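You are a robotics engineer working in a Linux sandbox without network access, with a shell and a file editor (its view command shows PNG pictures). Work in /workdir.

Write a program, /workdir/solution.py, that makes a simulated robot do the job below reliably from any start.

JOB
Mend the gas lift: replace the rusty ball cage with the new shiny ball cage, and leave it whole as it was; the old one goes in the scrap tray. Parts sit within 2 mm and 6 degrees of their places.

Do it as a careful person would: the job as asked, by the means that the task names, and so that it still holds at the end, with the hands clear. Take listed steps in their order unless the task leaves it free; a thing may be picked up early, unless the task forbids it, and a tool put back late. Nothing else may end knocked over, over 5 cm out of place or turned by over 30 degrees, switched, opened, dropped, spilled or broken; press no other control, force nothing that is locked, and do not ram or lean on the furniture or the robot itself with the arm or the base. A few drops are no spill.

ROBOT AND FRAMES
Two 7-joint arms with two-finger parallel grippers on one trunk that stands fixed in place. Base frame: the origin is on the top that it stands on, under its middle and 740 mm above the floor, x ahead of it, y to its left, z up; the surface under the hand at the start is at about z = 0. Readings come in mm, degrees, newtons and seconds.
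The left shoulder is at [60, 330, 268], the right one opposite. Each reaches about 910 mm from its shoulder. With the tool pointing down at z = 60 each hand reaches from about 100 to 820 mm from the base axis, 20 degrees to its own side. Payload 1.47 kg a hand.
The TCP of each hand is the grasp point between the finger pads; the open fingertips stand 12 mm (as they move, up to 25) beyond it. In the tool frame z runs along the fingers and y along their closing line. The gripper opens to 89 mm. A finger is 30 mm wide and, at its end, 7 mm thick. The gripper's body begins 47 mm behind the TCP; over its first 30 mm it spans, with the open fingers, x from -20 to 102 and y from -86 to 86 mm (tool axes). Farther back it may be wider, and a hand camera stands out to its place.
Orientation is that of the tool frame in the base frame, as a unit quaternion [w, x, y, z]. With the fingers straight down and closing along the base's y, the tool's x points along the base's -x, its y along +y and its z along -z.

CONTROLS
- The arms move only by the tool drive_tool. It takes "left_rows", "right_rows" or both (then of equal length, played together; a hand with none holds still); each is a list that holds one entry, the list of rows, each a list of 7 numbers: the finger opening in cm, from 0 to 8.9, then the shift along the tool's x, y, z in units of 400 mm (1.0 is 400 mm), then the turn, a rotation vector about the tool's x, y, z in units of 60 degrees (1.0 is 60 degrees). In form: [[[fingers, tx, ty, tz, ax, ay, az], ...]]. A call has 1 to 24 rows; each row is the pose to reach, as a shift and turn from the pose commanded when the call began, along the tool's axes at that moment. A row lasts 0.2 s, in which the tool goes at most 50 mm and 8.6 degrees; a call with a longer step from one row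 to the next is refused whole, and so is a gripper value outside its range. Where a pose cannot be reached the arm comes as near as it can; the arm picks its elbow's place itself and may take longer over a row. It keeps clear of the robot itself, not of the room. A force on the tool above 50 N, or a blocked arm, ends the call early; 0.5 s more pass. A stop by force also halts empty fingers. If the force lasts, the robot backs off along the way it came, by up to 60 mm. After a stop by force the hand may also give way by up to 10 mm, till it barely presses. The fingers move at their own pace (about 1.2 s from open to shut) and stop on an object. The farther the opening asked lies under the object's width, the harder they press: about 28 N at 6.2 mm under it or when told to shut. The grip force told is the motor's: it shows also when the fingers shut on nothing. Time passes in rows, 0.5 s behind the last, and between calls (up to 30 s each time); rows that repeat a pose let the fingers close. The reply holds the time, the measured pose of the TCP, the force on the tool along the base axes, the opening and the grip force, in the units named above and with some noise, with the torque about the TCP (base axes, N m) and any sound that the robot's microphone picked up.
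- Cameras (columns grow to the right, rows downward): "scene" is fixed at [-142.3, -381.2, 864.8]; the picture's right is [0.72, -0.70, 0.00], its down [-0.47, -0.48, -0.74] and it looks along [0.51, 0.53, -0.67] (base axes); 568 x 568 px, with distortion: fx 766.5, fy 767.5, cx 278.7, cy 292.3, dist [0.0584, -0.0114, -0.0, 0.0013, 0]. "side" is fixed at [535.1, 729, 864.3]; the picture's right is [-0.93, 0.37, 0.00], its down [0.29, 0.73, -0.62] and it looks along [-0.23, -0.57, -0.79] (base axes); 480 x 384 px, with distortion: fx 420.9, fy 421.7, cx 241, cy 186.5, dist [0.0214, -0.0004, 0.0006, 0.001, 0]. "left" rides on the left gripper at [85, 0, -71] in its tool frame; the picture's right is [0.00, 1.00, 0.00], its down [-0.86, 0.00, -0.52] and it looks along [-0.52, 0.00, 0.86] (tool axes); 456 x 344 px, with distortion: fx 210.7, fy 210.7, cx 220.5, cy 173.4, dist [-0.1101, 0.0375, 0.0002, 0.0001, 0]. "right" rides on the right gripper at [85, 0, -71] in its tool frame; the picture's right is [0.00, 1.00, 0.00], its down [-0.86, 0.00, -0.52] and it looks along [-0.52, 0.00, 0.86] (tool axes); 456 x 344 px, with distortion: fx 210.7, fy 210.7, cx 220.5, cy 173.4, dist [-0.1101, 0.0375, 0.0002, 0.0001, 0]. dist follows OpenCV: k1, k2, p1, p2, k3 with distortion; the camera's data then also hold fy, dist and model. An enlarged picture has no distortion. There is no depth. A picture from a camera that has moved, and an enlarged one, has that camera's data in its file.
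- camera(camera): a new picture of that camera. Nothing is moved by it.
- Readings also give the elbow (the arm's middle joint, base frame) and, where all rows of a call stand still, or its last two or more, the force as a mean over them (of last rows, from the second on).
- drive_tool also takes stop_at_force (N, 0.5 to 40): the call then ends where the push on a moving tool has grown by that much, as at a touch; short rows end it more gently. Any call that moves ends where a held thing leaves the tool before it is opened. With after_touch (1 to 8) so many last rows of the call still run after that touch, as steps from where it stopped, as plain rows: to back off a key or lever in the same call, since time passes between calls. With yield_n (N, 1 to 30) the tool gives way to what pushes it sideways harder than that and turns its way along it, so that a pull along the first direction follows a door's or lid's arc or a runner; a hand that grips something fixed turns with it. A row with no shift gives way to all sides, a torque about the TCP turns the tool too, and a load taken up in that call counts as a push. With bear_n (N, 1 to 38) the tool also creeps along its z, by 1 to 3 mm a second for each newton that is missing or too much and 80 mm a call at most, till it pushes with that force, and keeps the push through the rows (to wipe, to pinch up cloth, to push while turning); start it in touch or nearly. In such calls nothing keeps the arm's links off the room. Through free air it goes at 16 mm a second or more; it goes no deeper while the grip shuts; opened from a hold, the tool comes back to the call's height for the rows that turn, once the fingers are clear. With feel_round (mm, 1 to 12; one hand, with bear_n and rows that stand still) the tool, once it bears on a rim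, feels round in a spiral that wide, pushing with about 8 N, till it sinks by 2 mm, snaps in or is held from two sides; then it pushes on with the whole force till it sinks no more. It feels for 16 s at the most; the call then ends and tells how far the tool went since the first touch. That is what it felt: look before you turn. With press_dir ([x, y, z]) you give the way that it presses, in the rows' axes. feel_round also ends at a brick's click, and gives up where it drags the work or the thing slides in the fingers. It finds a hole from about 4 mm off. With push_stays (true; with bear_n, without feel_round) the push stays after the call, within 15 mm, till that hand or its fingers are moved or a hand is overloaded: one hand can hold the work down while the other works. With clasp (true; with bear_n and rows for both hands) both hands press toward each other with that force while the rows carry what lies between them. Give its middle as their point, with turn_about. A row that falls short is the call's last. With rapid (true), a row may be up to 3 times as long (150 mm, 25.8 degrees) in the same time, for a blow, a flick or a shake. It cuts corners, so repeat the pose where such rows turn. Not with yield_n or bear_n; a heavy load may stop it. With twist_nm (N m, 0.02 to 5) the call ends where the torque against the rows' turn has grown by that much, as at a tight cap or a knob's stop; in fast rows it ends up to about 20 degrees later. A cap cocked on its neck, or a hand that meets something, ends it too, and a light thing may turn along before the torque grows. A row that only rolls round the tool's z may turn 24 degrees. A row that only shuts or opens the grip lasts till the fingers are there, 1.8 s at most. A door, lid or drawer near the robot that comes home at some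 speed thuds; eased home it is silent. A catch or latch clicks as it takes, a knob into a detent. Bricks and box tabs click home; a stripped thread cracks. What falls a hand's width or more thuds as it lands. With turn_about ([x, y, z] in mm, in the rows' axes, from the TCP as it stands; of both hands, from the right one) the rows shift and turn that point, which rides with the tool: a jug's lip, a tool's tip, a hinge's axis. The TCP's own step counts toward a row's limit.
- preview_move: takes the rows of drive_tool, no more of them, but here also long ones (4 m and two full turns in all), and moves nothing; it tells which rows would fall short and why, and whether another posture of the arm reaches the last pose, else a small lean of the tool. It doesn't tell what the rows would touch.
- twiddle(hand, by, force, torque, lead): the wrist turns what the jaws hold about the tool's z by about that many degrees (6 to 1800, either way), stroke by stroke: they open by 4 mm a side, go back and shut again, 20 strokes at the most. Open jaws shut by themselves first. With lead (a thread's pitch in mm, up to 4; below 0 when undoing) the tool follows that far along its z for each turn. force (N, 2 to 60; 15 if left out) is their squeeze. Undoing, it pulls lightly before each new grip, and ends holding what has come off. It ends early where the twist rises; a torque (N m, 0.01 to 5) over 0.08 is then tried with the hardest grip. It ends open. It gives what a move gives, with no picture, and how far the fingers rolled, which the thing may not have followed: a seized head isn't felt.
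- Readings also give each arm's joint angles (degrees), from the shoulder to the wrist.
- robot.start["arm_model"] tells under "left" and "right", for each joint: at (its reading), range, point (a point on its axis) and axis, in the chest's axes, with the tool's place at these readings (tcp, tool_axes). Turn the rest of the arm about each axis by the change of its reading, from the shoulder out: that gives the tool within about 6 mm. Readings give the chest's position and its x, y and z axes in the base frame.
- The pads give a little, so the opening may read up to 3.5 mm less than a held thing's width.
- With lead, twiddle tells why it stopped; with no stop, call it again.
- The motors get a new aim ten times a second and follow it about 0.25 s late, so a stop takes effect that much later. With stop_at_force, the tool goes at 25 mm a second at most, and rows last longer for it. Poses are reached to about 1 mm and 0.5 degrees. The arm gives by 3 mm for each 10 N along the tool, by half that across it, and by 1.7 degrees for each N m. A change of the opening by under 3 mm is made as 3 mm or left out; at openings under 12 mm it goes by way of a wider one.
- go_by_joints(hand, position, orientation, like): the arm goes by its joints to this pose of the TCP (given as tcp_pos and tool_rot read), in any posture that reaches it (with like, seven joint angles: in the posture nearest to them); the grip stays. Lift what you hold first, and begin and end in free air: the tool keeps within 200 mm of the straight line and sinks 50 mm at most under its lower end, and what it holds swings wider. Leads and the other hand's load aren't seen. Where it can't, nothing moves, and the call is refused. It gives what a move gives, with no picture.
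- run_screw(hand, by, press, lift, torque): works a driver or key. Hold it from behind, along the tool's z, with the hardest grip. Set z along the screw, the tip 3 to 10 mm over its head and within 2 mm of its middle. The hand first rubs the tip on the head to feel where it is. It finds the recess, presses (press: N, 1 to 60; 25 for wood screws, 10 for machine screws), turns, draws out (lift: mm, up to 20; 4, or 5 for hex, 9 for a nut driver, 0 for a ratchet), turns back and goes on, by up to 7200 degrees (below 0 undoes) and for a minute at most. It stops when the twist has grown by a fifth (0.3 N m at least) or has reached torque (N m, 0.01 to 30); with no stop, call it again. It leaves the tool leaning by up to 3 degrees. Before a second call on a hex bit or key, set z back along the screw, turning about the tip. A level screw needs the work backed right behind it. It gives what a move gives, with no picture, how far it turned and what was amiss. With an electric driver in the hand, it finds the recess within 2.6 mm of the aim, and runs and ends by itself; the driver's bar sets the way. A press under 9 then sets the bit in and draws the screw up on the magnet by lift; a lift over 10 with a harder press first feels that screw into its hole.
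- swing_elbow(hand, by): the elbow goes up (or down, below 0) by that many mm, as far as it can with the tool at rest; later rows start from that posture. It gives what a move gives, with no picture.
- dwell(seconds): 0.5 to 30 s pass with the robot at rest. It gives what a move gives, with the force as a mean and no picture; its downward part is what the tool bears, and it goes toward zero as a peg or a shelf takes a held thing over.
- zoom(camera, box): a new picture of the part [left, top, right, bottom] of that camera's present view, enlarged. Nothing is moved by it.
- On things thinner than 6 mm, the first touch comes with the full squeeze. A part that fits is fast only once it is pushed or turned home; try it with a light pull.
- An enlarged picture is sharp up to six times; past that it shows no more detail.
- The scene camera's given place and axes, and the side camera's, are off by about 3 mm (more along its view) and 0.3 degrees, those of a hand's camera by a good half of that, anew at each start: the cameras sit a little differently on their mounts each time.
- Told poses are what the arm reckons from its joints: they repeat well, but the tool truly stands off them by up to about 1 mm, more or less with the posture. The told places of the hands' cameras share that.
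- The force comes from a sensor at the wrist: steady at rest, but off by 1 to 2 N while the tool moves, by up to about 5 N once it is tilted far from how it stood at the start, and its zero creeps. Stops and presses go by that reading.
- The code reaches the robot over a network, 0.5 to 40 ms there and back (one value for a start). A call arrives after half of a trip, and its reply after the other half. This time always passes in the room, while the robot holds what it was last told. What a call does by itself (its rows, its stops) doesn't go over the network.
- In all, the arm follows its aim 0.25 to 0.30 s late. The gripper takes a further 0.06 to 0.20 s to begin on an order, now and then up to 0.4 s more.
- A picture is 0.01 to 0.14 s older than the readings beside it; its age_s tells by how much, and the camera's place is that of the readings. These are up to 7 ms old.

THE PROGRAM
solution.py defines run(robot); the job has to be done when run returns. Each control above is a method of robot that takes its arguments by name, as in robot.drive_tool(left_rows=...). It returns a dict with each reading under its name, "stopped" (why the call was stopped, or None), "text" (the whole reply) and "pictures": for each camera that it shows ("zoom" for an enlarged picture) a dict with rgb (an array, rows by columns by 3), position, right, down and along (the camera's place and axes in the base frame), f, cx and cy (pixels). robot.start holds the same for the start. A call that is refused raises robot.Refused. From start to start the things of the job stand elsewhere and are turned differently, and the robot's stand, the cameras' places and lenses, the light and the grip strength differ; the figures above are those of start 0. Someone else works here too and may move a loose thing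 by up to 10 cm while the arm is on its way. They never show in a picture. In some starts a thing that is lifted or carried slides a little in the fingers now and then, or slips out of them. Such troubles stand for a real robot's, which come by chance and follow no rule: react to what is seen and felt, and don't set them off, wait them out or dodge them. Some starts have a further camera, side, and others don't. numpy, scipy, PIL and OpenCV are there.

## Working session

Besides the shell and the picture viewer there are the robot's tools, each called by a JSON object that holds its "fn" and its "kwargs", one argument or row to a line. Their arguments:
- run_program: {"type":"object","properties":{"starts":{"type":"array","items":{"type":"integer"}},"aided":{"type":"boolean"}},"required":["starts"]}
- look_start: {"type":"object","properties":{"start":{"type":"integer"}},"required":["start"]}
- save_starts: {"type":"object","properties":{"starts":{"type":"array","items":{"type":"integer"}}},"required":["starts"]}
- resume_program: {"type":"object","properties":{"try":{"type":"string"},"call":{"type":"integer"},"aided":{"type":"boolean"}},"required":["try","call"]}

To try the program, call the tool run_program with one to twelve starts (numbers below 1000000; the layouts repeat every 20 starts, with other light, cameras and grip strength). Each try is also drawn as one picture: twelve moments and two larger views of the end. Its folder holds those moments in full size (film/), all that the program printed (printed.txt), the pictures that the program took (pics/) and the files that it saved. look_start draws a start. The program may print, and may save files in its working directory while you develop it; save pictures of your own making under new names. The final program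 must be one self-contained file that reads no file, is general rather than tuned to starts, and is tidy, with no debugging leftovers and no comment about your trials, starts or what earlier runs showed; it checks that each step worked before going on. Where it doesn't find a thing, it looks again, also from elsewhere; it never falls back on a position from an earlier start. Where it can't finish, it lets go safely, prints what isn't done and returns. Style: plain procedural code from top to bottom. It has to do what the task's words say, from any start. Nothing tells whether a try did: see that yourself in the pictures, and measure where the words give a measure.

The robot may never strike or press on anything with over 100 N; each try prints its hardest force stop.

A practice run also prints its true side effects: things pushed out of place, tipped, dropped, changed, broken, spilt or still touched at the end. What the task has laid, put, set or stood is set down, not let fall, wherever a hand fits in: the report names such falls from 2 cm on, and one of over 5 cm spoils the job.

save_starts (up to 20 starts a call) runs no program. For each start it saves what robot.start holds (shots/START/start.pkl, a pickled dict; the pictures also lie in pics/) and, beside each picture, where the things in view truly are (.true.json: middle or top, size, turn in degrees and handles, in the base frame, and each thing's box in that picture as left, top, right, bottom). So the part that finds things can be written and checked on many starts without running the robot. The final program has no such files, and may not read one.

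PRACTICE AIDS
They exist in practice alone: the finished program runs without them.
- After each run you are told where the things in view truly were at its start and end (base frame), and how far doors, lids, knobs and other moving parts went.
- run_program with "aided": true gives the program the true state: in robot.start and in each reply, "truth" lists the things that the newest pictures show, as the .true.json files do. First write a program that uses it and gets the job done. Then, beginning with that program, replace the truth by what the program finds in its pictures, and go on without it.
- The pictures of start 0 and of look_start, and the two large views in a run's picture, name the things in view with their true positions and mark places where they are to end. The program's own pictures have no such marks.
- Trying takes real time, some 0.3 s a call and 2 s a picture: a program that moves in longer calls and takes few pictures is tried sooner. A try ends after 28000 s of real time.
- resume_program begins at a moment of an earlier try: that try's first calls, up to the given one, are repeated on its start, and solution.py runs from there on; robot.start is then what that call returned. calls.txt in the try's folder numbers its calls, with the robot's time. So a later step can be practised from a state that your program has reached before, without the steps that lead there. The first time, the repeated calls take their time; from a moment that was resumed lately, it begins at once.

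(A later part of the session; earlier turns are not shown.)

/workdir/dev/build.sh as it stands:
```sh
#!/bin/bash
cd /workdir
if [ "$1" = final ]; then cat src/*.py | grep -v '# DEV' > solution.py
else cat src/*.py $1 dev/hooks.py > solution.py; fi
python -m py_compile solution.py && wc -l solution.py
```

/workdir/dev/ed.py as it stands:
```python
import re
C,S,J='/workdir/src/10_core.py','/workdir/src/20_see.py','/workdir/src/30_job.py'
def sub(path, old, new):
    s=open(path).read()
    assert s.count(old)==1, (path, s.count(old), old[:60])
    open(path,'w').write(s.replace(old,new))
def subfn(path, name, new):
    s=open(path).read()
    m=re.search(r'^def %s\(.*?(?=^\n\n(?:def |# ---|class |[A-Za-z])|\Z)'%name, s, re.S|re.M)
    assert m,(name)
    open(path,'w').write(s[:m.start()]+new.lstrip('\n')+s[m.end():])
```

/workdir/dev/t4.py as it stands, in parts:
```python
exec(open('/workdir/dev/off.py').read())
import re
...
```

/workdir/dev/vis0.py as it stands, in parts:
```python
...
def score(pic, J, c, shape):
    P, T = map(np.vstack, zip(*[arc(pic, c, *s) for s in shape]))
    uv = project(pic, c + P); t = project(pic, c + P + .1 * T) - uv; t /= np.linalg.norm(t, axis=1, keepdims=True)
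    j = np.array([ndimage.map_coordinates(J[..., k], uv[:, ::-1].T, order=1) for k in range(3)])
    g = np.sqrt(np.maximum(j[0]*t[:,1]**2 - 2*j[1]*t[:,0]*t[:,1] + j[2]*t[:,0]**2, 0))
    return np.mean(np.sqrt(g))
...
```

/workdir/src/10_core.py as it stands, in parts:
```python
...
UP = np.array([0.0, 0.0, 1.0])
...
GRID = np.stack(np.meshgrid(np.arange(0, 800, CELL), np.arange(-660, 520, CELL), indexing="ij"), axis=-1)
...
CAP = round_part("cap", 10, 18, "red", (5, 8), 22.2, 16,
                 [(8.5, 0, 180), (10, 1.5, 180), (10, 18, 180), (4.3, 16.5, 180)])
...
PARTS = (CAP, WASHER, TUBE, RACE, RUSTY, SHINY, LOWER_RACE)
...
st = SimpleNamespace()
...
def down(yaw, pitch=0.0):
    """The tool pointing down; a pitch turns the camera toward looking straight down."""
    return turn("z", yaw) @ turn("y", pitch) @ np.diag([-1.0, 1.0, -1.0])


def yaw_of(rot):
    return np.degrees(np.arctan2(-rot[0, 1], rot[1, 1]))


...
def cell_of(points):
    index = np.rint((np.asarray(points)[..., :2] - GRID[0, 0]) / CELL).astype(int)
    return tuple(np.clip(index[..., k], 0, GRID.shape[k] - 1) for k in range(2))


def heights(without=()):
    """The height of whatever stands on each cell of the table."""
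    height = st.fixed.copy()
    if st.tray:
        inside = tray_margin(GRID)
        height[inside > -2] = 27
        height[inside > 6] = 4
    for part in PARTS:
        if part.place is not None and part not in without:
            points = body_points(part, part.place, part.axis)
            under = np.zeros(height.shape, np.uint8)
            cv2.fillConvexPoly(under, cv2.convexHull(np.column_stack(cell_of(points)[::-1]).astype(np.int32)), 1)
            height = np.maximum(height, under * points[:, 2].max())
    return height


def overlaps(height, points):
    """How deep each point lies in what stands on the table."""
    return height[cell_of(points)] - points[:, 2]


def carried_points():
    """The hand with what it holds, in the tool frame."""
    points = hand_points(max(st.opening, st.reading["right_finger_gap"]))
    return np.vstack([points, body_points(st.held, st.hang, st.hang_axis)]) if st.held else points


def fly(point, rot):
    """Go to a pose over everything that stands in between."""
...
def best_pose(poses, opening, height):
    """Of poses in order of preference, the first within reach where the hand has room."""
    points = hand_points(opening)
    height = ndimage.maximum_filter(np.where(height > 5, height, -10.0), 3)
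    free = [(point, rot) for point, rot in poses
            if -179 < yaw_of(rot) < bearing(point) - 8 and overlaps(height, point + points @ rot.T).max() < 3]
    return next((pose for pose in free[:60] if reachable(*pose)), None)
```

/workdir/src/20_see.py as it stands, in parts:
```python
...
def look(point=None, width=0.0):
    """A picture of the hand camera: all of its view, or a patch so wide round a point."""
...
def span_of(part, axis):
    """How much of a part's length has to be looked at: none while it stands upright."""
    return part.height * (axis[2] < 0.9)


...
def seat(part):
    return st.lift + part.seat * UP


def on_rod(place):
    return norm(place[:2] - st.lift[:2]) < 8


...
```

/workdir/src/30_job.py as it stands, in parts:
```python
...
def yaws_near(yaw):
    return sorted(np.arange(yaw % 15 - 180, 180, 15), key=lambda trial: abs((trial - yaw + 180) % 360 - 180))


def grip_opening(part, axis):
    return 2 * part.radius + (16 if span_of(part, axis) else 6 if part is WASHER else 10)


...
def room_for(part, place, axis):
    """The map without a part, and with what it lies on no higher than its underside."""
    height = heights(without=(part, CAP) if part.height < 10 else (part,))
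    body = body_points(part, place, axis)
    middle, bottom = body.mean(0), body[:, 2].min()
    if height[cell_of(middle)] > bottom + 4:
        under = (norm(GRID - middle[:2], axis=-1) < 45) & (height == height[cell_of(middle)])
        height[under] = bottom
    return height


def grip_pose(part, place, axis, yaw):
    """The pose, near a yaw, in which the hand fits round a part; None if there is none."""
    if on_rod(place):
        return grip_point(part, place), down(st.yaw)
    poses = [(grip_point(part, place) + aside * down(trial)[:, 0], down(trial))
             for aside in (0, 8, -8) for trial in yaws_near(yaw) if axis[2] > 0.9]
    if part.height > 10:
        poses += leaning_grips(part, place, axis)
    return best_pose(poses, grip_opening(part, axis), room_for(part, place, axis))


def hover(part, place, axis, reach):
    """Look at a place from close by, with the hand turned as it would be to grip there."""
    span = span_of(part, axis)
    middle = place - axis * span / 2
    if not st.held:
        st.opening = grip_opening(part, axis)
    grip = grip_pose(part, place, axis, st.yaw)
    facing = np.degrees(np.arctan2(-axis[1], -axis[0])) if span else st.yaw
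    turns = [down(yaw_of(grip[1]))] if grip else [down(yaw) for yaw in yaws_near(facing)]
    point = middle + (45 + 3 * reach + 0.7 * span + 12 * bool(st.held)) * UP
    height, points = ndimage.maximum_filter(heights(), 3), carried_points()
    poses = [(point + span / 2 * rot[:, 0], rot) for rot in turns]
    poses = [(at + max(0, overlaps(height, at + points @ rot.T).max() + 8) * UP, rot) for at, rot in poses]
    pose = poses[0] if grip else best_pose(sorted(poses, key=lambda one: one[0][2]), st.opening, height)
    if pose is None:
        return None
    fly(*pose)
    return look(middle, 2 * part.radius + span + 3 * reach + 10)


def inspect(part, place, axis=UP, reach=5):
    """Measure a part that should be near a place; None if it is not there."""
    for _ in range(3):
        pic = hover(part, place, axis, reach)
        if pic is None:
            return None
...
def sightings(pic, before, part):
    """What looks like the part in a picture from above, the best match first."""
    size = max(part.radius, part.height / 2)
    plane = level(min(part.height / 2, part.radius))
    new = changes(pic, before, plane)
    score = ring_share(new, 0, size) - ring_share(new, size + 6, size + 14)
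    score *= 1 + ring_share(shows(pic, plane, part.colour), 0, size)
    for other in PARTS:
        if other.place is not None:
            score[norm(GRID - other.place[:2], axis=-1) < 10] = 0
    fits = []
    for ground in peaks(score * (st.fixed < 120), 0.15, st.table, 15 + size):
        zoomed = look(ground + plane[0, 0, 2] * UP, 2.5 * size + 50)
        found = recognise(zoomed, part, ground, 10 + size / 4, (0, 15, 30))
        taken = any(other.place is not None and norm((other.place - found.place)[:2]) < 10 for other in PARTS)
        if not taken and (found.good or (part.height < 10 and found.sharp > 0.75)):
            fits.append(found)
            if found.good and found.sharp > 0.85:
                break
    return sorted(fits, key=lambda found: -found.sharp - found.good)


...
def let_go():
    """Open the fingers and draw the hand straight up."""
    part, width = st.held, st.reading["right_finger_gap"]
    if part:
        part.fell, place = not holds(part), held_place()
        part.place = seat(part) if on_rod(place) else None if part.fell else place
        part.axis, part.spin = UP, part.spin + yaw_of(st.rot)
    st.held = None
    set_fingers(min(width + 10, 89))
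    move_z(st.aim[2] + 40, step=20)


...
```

View /workdir/pics/a.png

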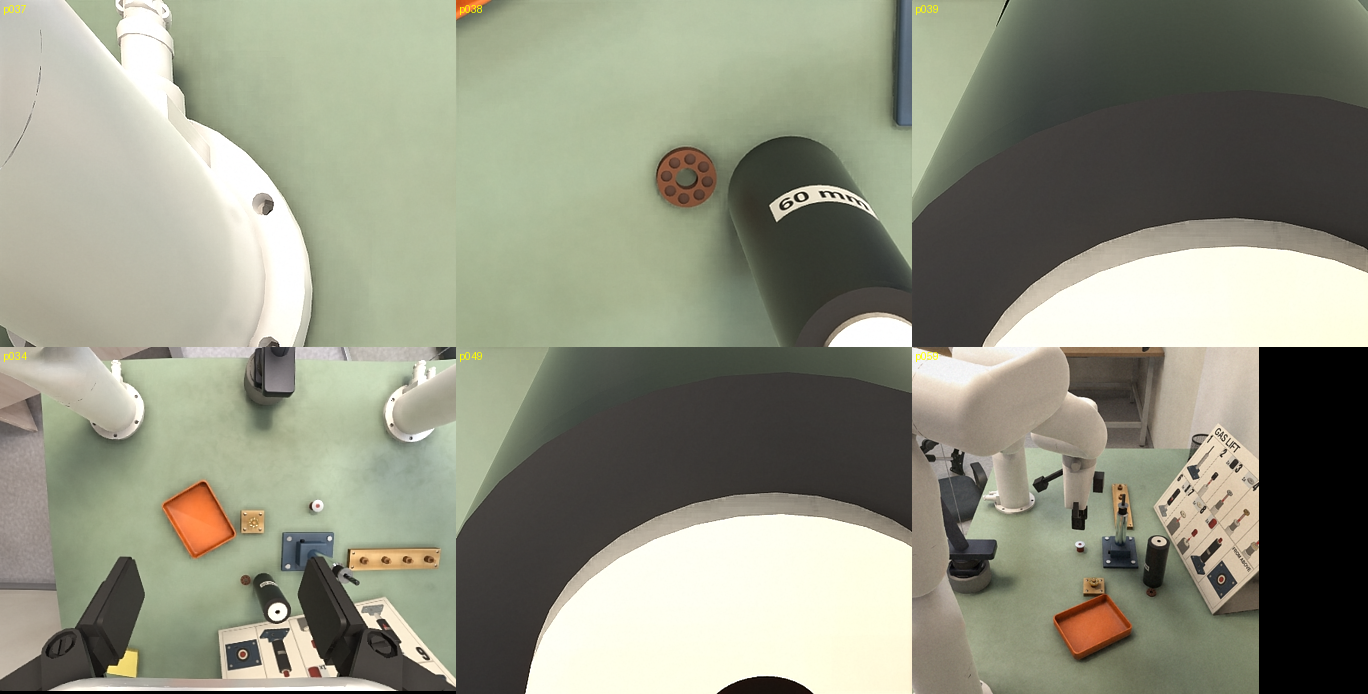

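```bash
cd /workdir; cp -r src dev/src_v3; python - <<'E'
import sys; sys.path.insert(0,'/workdir/dev')
from ed import *
sub(J,"heights(without=(part, CAP) if part.height < 10 else (part,))","heights(without=part)")
sub(C,"def heights(without=()):","def heights(without=None):")
sub(C,"part not in without:","part is not without:")
sub(J,"for aside in (0, 8, -8) for trial","for aside in (0, 5, -5) for trial")
subfn(J,'hover','''
def hover(part, place, axis, reach):
    """Look at a place from close by, with the hand turned as it would be to grip there."""
    span = span_of(part, axis)
    middle = place - axis * span / 2
    if not st.held:
        st.opening = grip_opening(part, axis)
    grip = grip_pose(part, place, axis, st.yaw)
    facing = np.degrees(np.arctan2(-axis[1], -axis[0])) if span else st.yaw
    turns = [down(yaw_of(grip[1]))] if grip else [down(yaw) for yaw in yaws_near(facing)]
    point = middle + (45 + 3 * reach + 0.7 * span + 12 * bool(st.held)) * UP
    height, points = ndimage.maximum_filter(heights(), 3), carried_points()
    poses = [(point + span / 2 * rot[:, 0], rot) for rot in turns]
    poses = [(at + max(0, overlaps(height, at + points @ rot.T).max() + 8) * UP, rot) for at, rot in poses]

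    def drawback(pose):
        sight = np.linspace(pose[0] + pose[1] @ st.lens["position"], middle, 40)[:-8]
        return overlaps(ndimage.maximum_filter(height, 9), sight).max() > 0, pose[0][2]

    pose = poses[0] if grip else best_pose(sorted(poses, key=drawback), st.opening, height)
    if pose is None:
        return None
    fly(*pose)
    return look(middle, 2 * part.radius + span + 3 * reach + 10)
''')
sub(J,'''    for other in PARTS:
        if other.place is not None:
            score[norm(GRID - other.place[:2], axis=-1) < 10] = 0
    fits = []
''','''    look_alikes = [other.place[:2] for other in PARTS if other.place is not None and other.height < 10]
    for other in look_alikes:
        score[norm(GRID - other, axis=-1) < 10] = 0
    fits = []
''')
sub(J,"any(other.place is not None and norm((other.place - found.place)[:2]) < 10 for other in PARTS)","any(norm(other - found.place[:2]) < 10 for other in look_alikes)")
sub(J,'''        part.place = seat(part) if on_rod(place) else None if part.fell else place
''','''        if part.fell:
            place[2] = heights()[cell_of(place)] + part.height
        part.place = seat(part) if on_rod(place) else place
''')
E
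grep -n "without" src/*.py; grep -n "fell" src/*.py
```

```text
src/10_core.py:214:def heights(without=None):
src/10_core.py:222:        if part.place is not None and part is not without:
src/30_job.py:35:    """The map without a part, and with what it lies on no higher than its underside."""
src/30_job.py:36:    height = heights(without=part)
src/30_job.py:188:        part.fell, place = not holds(part), held_place()
src/30_job.py:189:        if part.fell:
src/30_job.py:466:    expected = not part.fell and (part.place is None or on_rod(part.place))
src/30_job.py:510:        part.place, part.axis, part.spin, part.fell = None, UP, 0.0, False
```

```bash
cd /workdir; sed -i 's/^PICK = .*/PICK = [0, 2, 2, 3, 4, 5, 5, 7]/' dev/inj.py; dev/build.sh dev/inj.py
```

```text
1259 solution.py
```

{"fn": "run_program", "kwargs": {
  "starts": [85,87,91,92,93,96,97,98,99,100,101,102],
  "aided": true
}}

```text
start 85: the program ran to its end; ended at 406 s after 379 calls; force stops 0; side effects: none; picture: runs/034_start85/film.png
truly, at the start (base frame, mm): shiny ball cage middle [305.0, -130.0, 25.0], turned -90.0 degrees; lift tube middle [375.0, 0.0, 107.0], turned -90.0 degrees; end washer middle [375.0, 0.0, 171.0], turned -90.0 degrees; retaining cap middle [375.0, 0.0, 183.0], turned -90.0 degrees; scrap tray top [481.0, -171.0, 4.0], turned -94.0 degrees; leaflet middle [556.0, 127.0, 133.0], turned -93.0 degrees
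truly, at the end (base frame, mm): shiny ball cage middle [375.0, 0.0, 160.0], turned -89.0 degrees; lift tube middle [376.0, 0.0, 107.0], turned -89.0 degrees; end washer middle [375.0, 0.0, 171.0], turned -89.0 degrees; retaining cap middle [375.0, 0.0, 183.0], turned -89.0 degrees; rusty ball cage middle [485.0, -171.0, 7.0], turned -83.0 degrees; scrap tray top [481.0, -171.0, 4.0], turned -94.0 degrees; scrap tray middle [481.0, -171.0, 13.0], turned -94.0 degrees; leaflet middle [556.0, 127.0, 133.0], turned -93.0 degrees
Once more: the rusty cage did not come free.
Once more: the upper race slipped out of the fingers.
Once more: the upper race lay in a tight place.
Once more: the fingers missed the upper race.
Once more: the upper race slipped out of the fingers.
Once more: the upper race slipped out of the fingers.
Done.

start 87: the program ran to its end; ended at 821 s after 742 calls; force stops 0; side effects: none; picture: runs/034_start87/film.png
truly, at the start (base frame, mm): shiny ball cage middle [305.0, -80.0, 25.0], turned -90.0 degrees; lift tube middle [375.0, 50.0, 107.0], turned -90.0 degrees; end washer middle [375.0, 50.0, 171.0], turned -90.0 degrees; retaining cap middle [375.0, 50.0, 183.0], turned -90.0 degrees; scrap tray top [426.0, -129.0, 4.0], turned -122.0 degrees; scrap tray middle [426.0, -129.0, 13.0], turned -122.0 degrees
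truly, at the end (base frame, mm): shiny ball cage middle [375.0, 50.0, 160.0], turned -88.0 degrees; lift tube middle [376.0, 50.0, 107.0], turned -90.0 degrees; end washer middle [375.0, 50.0, 171.0], turned -90.0 degrees; retaining cap middle [375.0, 50.0, 183.0], turned -90.0 degrees; rusty ball cage middle [429.0, -132.0, 7.0], turned -90.0 degrees; scrap tray top [426.0, -129.0, 4.0], turned -122.0 degrees; scrap tray middle [426.0, -129.0, 13.0], turned -122.0 degrees
Once more: the upper race slipped out of the fingers.
Once more: the upper race lay in a tight place.
Once more: the upper race lay in a tight place.
Once more: the upper race lay in a tight place.
Once more: the upper race lay in a tight place.
Once more: the upper race lay in a tight place.
Once more: the upper race slipped out of the fingers.
Once more: the upper race lay in a tight place.
Once more: the upper race slipped out of the fingers.
Once more: the fingers missed the upper race.
Once more: the upper race slipped out of the fingers.
Once more: the upper race slipped out of the fingers.
Once more: the upper race slipped out of the fingers.
Done.

start 91: the program ran to its end; ended at 303 s after 274 calls; force stops 0; side effects: none; picture: runs/034_start91/film.png
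truly, at the start (base frame, mm): shiny ball cage middle [255.0, -30.0, 25.0], turned -90.0 degrees; lift tube middle [325.0, 100.0, 107.0], turned -90.0 degrees; end washer middle [325.0, 100.0, 171.0], turned -90.0 degrees; retaining cap middle [325.0, 100.0, 183.0], turned -90.0 degrees; scrap tray top [300.0, -143.0, 4.0], turned -94.0 degrees; scrap tray middle [300.0, -143.0, 13.0], turned -94.0 degrees; leaflet middle [610.0, 30.0, 133.0], turned -93.0 degrees
truly, at the end (base frame, mm): shiny ball cage middle [325.0, 100.0, 160.0], turned -83.0 degrees; lift tube middle [325.0, 100.0, 107.0], turned -90.0 degrees; end washer middle [325.0, 100.0, 171.0], turned -90.0 degrees; retaining cap middle [325.0, 100.0, 183.0], turned -86.0 degrees; rusty ball cage middle [303.0, -144.0, 7.0], turned -89.0 degrees; scrap tray top [300.0, -143.0, 4.0], turned -94.0 degrees; scrap tray middle [300.0, -143.0, 13.0], turned -94.0 degrees; leaflet middle [610.0, 30.0, 133.0], turned -93.0 degrees
Once more: the upper race slipped out of the fingers.
Done.

start 92: the program ran to its end; ended at 394 s after 350 calls; force stops 0; side effects: none; picture: runs/034_start92/film.png
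truly, at the start (base frame, mm): shiny ball cage middle [305.0, -30.0, 25.0], turned -90.0 degrees; lift tube middle [375.0, 100.0, 107.0], turned -90.0 degrees; end washer middle [375.0, 100.0, 171.0], turned -90.0 degrees; retaining cap middle [375.0, 100.0, 183.0], turned -90.0 degrees; scrap tray top [300.0, -146.0, 4.0], turned -60.0 degrees
truly, at the end (base frame, mm): shiny ball cage middle [375.0, 100.0, 160.0], turned -46.0 degrees; lift tube middle [374.0, 100.0, 107.0], turned -90.0 degrees; end washer middle [375.0, 100.0, 171.0], turned -90.0 degrees; retaining cap middle [375.0, 100.0, 183.0], turned 177.0 degrees; rusty ball cage middle [298.0, -148.0, 7.0], turned -90.0 degrees; scrap tray top [300.0, -146.0, 4.0], turned -60.0 degrees; scrap tray middle [300.0, -146.0, 13.0], turned -60.0 degrees
Once more: the cap slipped out of the fingers.
Once more: the cap slipped out of the fingers.
Once more: the cap has to be stood up first.
Done.

start 93: the program ran to its end; ended at 418 s after 381 calls; force stops 0; side effects: none; picture: runs/034_start93/film.png
truly, at the start (base frame, mm): shiny ball cage middle [305.0, -30.0, 25.0], turned -90.0 degrees; lift tube middle [375.0, 100.0, 107.0], turned -90.0 degrees; end washer middle [375.0, 100.0, 171.0], turned -90.0 degrees; retaining cap middle [375.0, 100.0, 183.0], turned -90.0 degrees; scrap tray top [240.0, -183.0, 4.0], turned -87.0 degrees; scrap tray middle [240.0, -183.0, 13.0], turned -87.0 degrees; leaflet middle [621.0, 59.0, 133.0], turned -95.0 degrees
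truly, at the end (base frame, mm): shiny ball cage middle [375.0, 100.0, 160.0], turned -88.0 degrees; lift tube middle [375.0, 100.0, 107.0], turned -89.0 degrees; end washer middle [375.0, 100.0, 171.0], turned -82.0 degrees; retaining cap middle [375.0, 100.0, 183.0], turned -90.0 degrees; rusty ball cage middle [239.0, -184.0, 7.0], turned -89.0 degrees; scrap tray top [240.0, -183.0, 4.0], turned -87.0 degrees; scrap tray middle [240.0, -183.0, 13.0], turned -87.0 degrees
Once more: the upper race slipped out of the fingers.
Once more: the rusty cage did not come free.
Once more: the washer had shifted on the tube.
Done.

start 96: the program ran to its end; ended at 322 s after 295 calls; force stops 0; side effects: none; picture: runs/034_start96/film.png
truly, at the start (base frame, mm): shiny ball cage middle [255.0, 20.0, 25.0], turned -90.0 degrees; lift tube middle [325.0, 150.0, 107.0], turned -90.0 degrees; end washer middle [325.0, 150.0, 171.0], turned -90.0 degrees; retaining cap middle [325.0, 150.0, 183.0], turned -90.0 degrees; scrap tray top [307.0, -127.0, 4.0], turned -119.0 degrees; leaflet middle [589.0, 111.0, 133.0], turned -101.0 degrees; scrap tray middle [307.0, -127.0, 13.0], turned -119.0 degrees
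truly, at the end (base frame, mm): shiny ball cage middle [325.0, 150.0, 160.0], turned -82.0 degrees; lift tube middle [325.0, 150.0, 107.0], turned -90.0 degrees; end washer middle [325.0, 150.0, 171.0], turned -90.0 degrees; retaining cap middle [325.0, 150.0, 183.0], turned -89.0 degrees; rusty ball cage middle [311.0, -130.0, 7.0], turned -88.0 degrees; scrap tray top [307.0, -127.0, 4.0], turned -119.0 degrees; scrap tray middle [307.0, -127.0, 13.0], turned -119.0 degrees
Once more: the rusty cage did not come free.
Once more: the shiny cage slipped out of the fingers.
Done.

start 97: the program ran to its end; ended at 304 s after 276 calls; force stops 0; side effects: none; picture: runs/034_start97/film.png
truly, at the start (base frame, mm): shiny ball cage middle [305.0, -130.0, 25.0], turned -90.0 degrees; lift tube middle [375.0, 0.0, 107.0], turned -90.0 degrees; end washer middle [375.0, 0.0, 171.0], turned -90.0 degrees; retaining cap middle [375.0, 0.0, 183.0], turned -90.0 degrees; scrap tray top [273.0, -277.0, 4.0], turned -89.0 degrees; leaflet middle [582.0, 122.0, 133.0], turned -93.0 degrees; scrap tray middle [273.0, -277.0, 13.0], turned -89.0 degrees
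truly, at the end (base frame, mm): shiny ball cage middle [374.0, 0.0, 160.0], turned -87.0 degrees; lift tube middle [375.0, 1.0, 107.0], turned -90.0 degrees; end washer middle [375.0, 0.0, 171.0], turned -86.0 degrees; retaining cap middle [375.0, 0.0, 183.0], turned -89.0 degrees; rusty ball cage middle [273.0, -277.0, 7.0], turned -90.0 degrees; scrap tray top [273.0, -277.0, 4.0], turned -89.0 degrees; scrap tray middle [273.0, -277.0, 13.0], turned -89.0 degrees
Once more: the upper race slipped out of the fingers.
Done.

start 98: the program ran to its end; ended at 363 s after 335 calls; force stops 0; side effects: none; picture: runs/034_start98/film.png
truly, at the start (base frame, mm): shiny ball cage middle [255.0, -80.0, 25.0], turned -90.0 degrees; lift tube middle [325.0, 50.0, 107.0], turned -90.0 degrees; end washer middle [325.0, 50.0, 171.0], turned -90.0 degrees; retaining cap middle [325.0, 50.0, 183.0], turned -90.0 degrees; scrap tray top [426.0, -216.0, 4.0], turned -117.0 degrees; leaflet middle [481.0, 162.0, 133.0], turned -89.0 degrees
truly, at the end (base frame, mm): shiny ball cage middle [325.0, 50.0, 160.0], turned -89.0 degrees; lift tube middle [324.0, 50.0, 107.0], turned -89.0 degrees; end washer middle [325.0, 50.0, 171.0], turned -89.0 degrees; retaining cap middle [325.0, 50.0, 183.0], turned -86.0 degrees; rusty ball cage middle [430.0, -219.0, 7.0], turned -90.0 degrees; scrap tray top [426.0, -216.0, 4.0], turned -117.0 degrees; scrap tray middle [426.0, -216.0, 13.0], turned -117.0 degrees; leaflet middle [481.0, 162.0, 133.0], turned -89.0 degrees
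Once more: the upper race slipped out of the fingers.
Once more: the upper race lay in a tight place.
Once more: the upper race lay in a tight place.
Done.

start 99: the program ran to its end; ended at 392 s after 354 calls; force stops 0; side effects: none; picture: runs/034_start99/film.png
truly, at the start (base frame, mm): shiny ball cage middle [205.0, 70.0, 25.0], turned -90.0 degrees; lift tube middle [275.0, 200.0, 107.0], turned -90.0 degrees; end washer middle [275.0, 200.0, 171.0], turned -90.0 degrees; retaining cap middle [275.0, 200.0, 183.0], turned -90.0 degrees; scrap tray top [266.0, -63.0, 4.0], turned -99.0 degrees; leaflet middle [508.0, 150.0, 133.0], turned -88.0 degrees; scrap tray middle [266.0, -63.0, 13.0], turned -99.0 degrees
truly, at the end (base frame, mm): shiny ball cage middle [275.0, 200.0, 160.0], turned 157.0 degrees; lift tube middle [275.0, 200.0, 107.0], turned -86.0 degrees; end washer middle [275.0, 200.0, 171.0], turned -87.0 degrees; retaining cap middle [275.0, 200.0, 183.0], turned -89.0 degrees; rusty ball cage middle [268.0, -65.0, 7.0], turned -89.0 degrees; scrap tray top [266.0, -63.0, 4.0], turned -99.0 degrees; scrap tray middle [266.0, -63.0, 13.0], turned -99.0 degrees; leaflet middle [508.0, 150.0, 133.0], turned -88.0 degrees
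Once more: the rusty cage did not come free.
Once more: the shiny cage slipped out of the fingers.
Once more: the hand was held up on its way.
Once more: the shiny cage lay in a tight place.
Done.

start 100: the program ran to its end; ended at 321 s after 291 calls; force stops 0; side effects: none; picture: runs/034_start100/film.png
truly, at the start (base frame, mm): shiny ball cage middle [305.0, 20.0, 25.0], turned -90.0 degrees; lift tube middle [375.0, 150.0, 107.0], turned -90.0 degrees; end washer middle [375.0, 150.0, 171.0], turned -90.0 degrees; retaining cap middle [375.0, 150.0, 183.0], turned -90.0 degrees; scrap tray top [425.0, -164.0, 4.0], turned -92.0 degrees
truly, at the end (base frame, mm): shiny ball cage middle [375.0, 150.0, 160.0], turned -89.0 degrees; lift tube middle [375.0, 150.0, 107.0], turned -89.0 degrees; end washer middle [375.0, 150.0, 171.0], turned -89.0 degrees; retaining cap middle [375.0, 150.0, 183.0], turned -89.0 degrees; rusty ball cage middle [428.0, -165.0, 7.0], turned -86.0 degrees; scrap tray top [425.0, -164.0, 4.0], turned -92.0 degrees; scrap tray middle [425.0, -164.0, 13.0], turned -92.0 degrees
Once more: the upper race slipped out of the fingers.
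Once more: the rusty cage did not come free.
Done.

start 101: the program ran to its end; ended at 350 s after 307 calls; force stops 0; side effects: none; picture: runs/034_start101/film.png
truly, at the start (base frame, mm): shiny ball cage middle [305.0, -30.0, 25.0], turned -90.0 degrees; lift tube middle [375.0, 100.0, 107.0], turned -90.0 degrees; end washer middle [375.0, 100.0, 171.0], turned -90.0 degrees; retaining cap middle [375.0, 100.0, 183.0], turned -90.0 degrees; scrap tray top [238.0, -118.0, 4.0], turned 93.0 degrees; leaflet middle [570.0, 86.0, 133.0], turned -75.0 degrees
truly, at the end (base frame, mm): shiny ball cage middle [375.0, 100.0, 160.0], turned -30.0 degrees; lift tube middle [375.0, 100.0, 107.0], turned -89.0 degrees; end washer middle [375.0, 100.0, 171.0], turned -89.0 degrees; retaining cap middle [375.0, 100.0, 183.0], turned -107.0 degrees; rusty ball cage middle [240.0, -119.0, 7.0], turned -88.0 degrees; scrap tray top [238.0, -118.0, 4.0], turned 93.0 degrees; scrap tray middle [238.0, -118.0, 13.0], turned 93.0 degrees; leaflet middle [570.0, 86.0, 133.0], turned -75.0 degrees
Once more: the rusty cage did not come free.
Once more: the cap slipped out of the fingers.
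Done.

start 102: the program ran to its end; ended at 303 s after 273 calls; force stops 0; side effects: none; picture: runs/034_start102/film.png
truly, at the start (base frame, mm): shiny ball cage middle [205.0, -80.0, 25.0], turned -90.0 degrees; lift tube middle [275.0, 50.0, 107.0], turned -90.0 degrees; end washer middle [275.0, 50.0, 171.0], turned -90.0 degrees; retaining cap middle [275.0, 50.0, 183.0], turned -90.0 degrees; scrap tray top [247.0, -244.0, 4.0], turned -66.0 degrees; leaflet middle [536.0, 104.0, 133.0], turned -83.0 degrees; scrap tray middle [247.0, -244.0, 13.0], turned -66.0 degrees
truly, at the end (base frame, mm): shiny ball cage middle [275.0, 50.0, 160.0], turned -90.0 degrees; lift tube middle [274.0, 50.0, 107.0], turned -90.0 degrees; end washer middle [275.0, 50.0, 171.0], turned -90.0 degrees; retaining cap middle [275.0, 50.0, 183.0], turned -89.0 degrees; rusty ball cage middle [247.0, -248.0, 7.0], turned -90.0 degrees; scrap tray top [247.0, -244.0, 4.0], turned -66.0 degrees; scrap tray middle [247.0, -244.0, 13.0], turned -66.0 degrees; leaflet middle [536.0, 104.0, 133.0], turned -83.0 degrees; pen pot middle [595.0, 540.0, 49.0], turned -90.0 degrees
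Once more: the upper race slipped out of the fingers.
Done.
```

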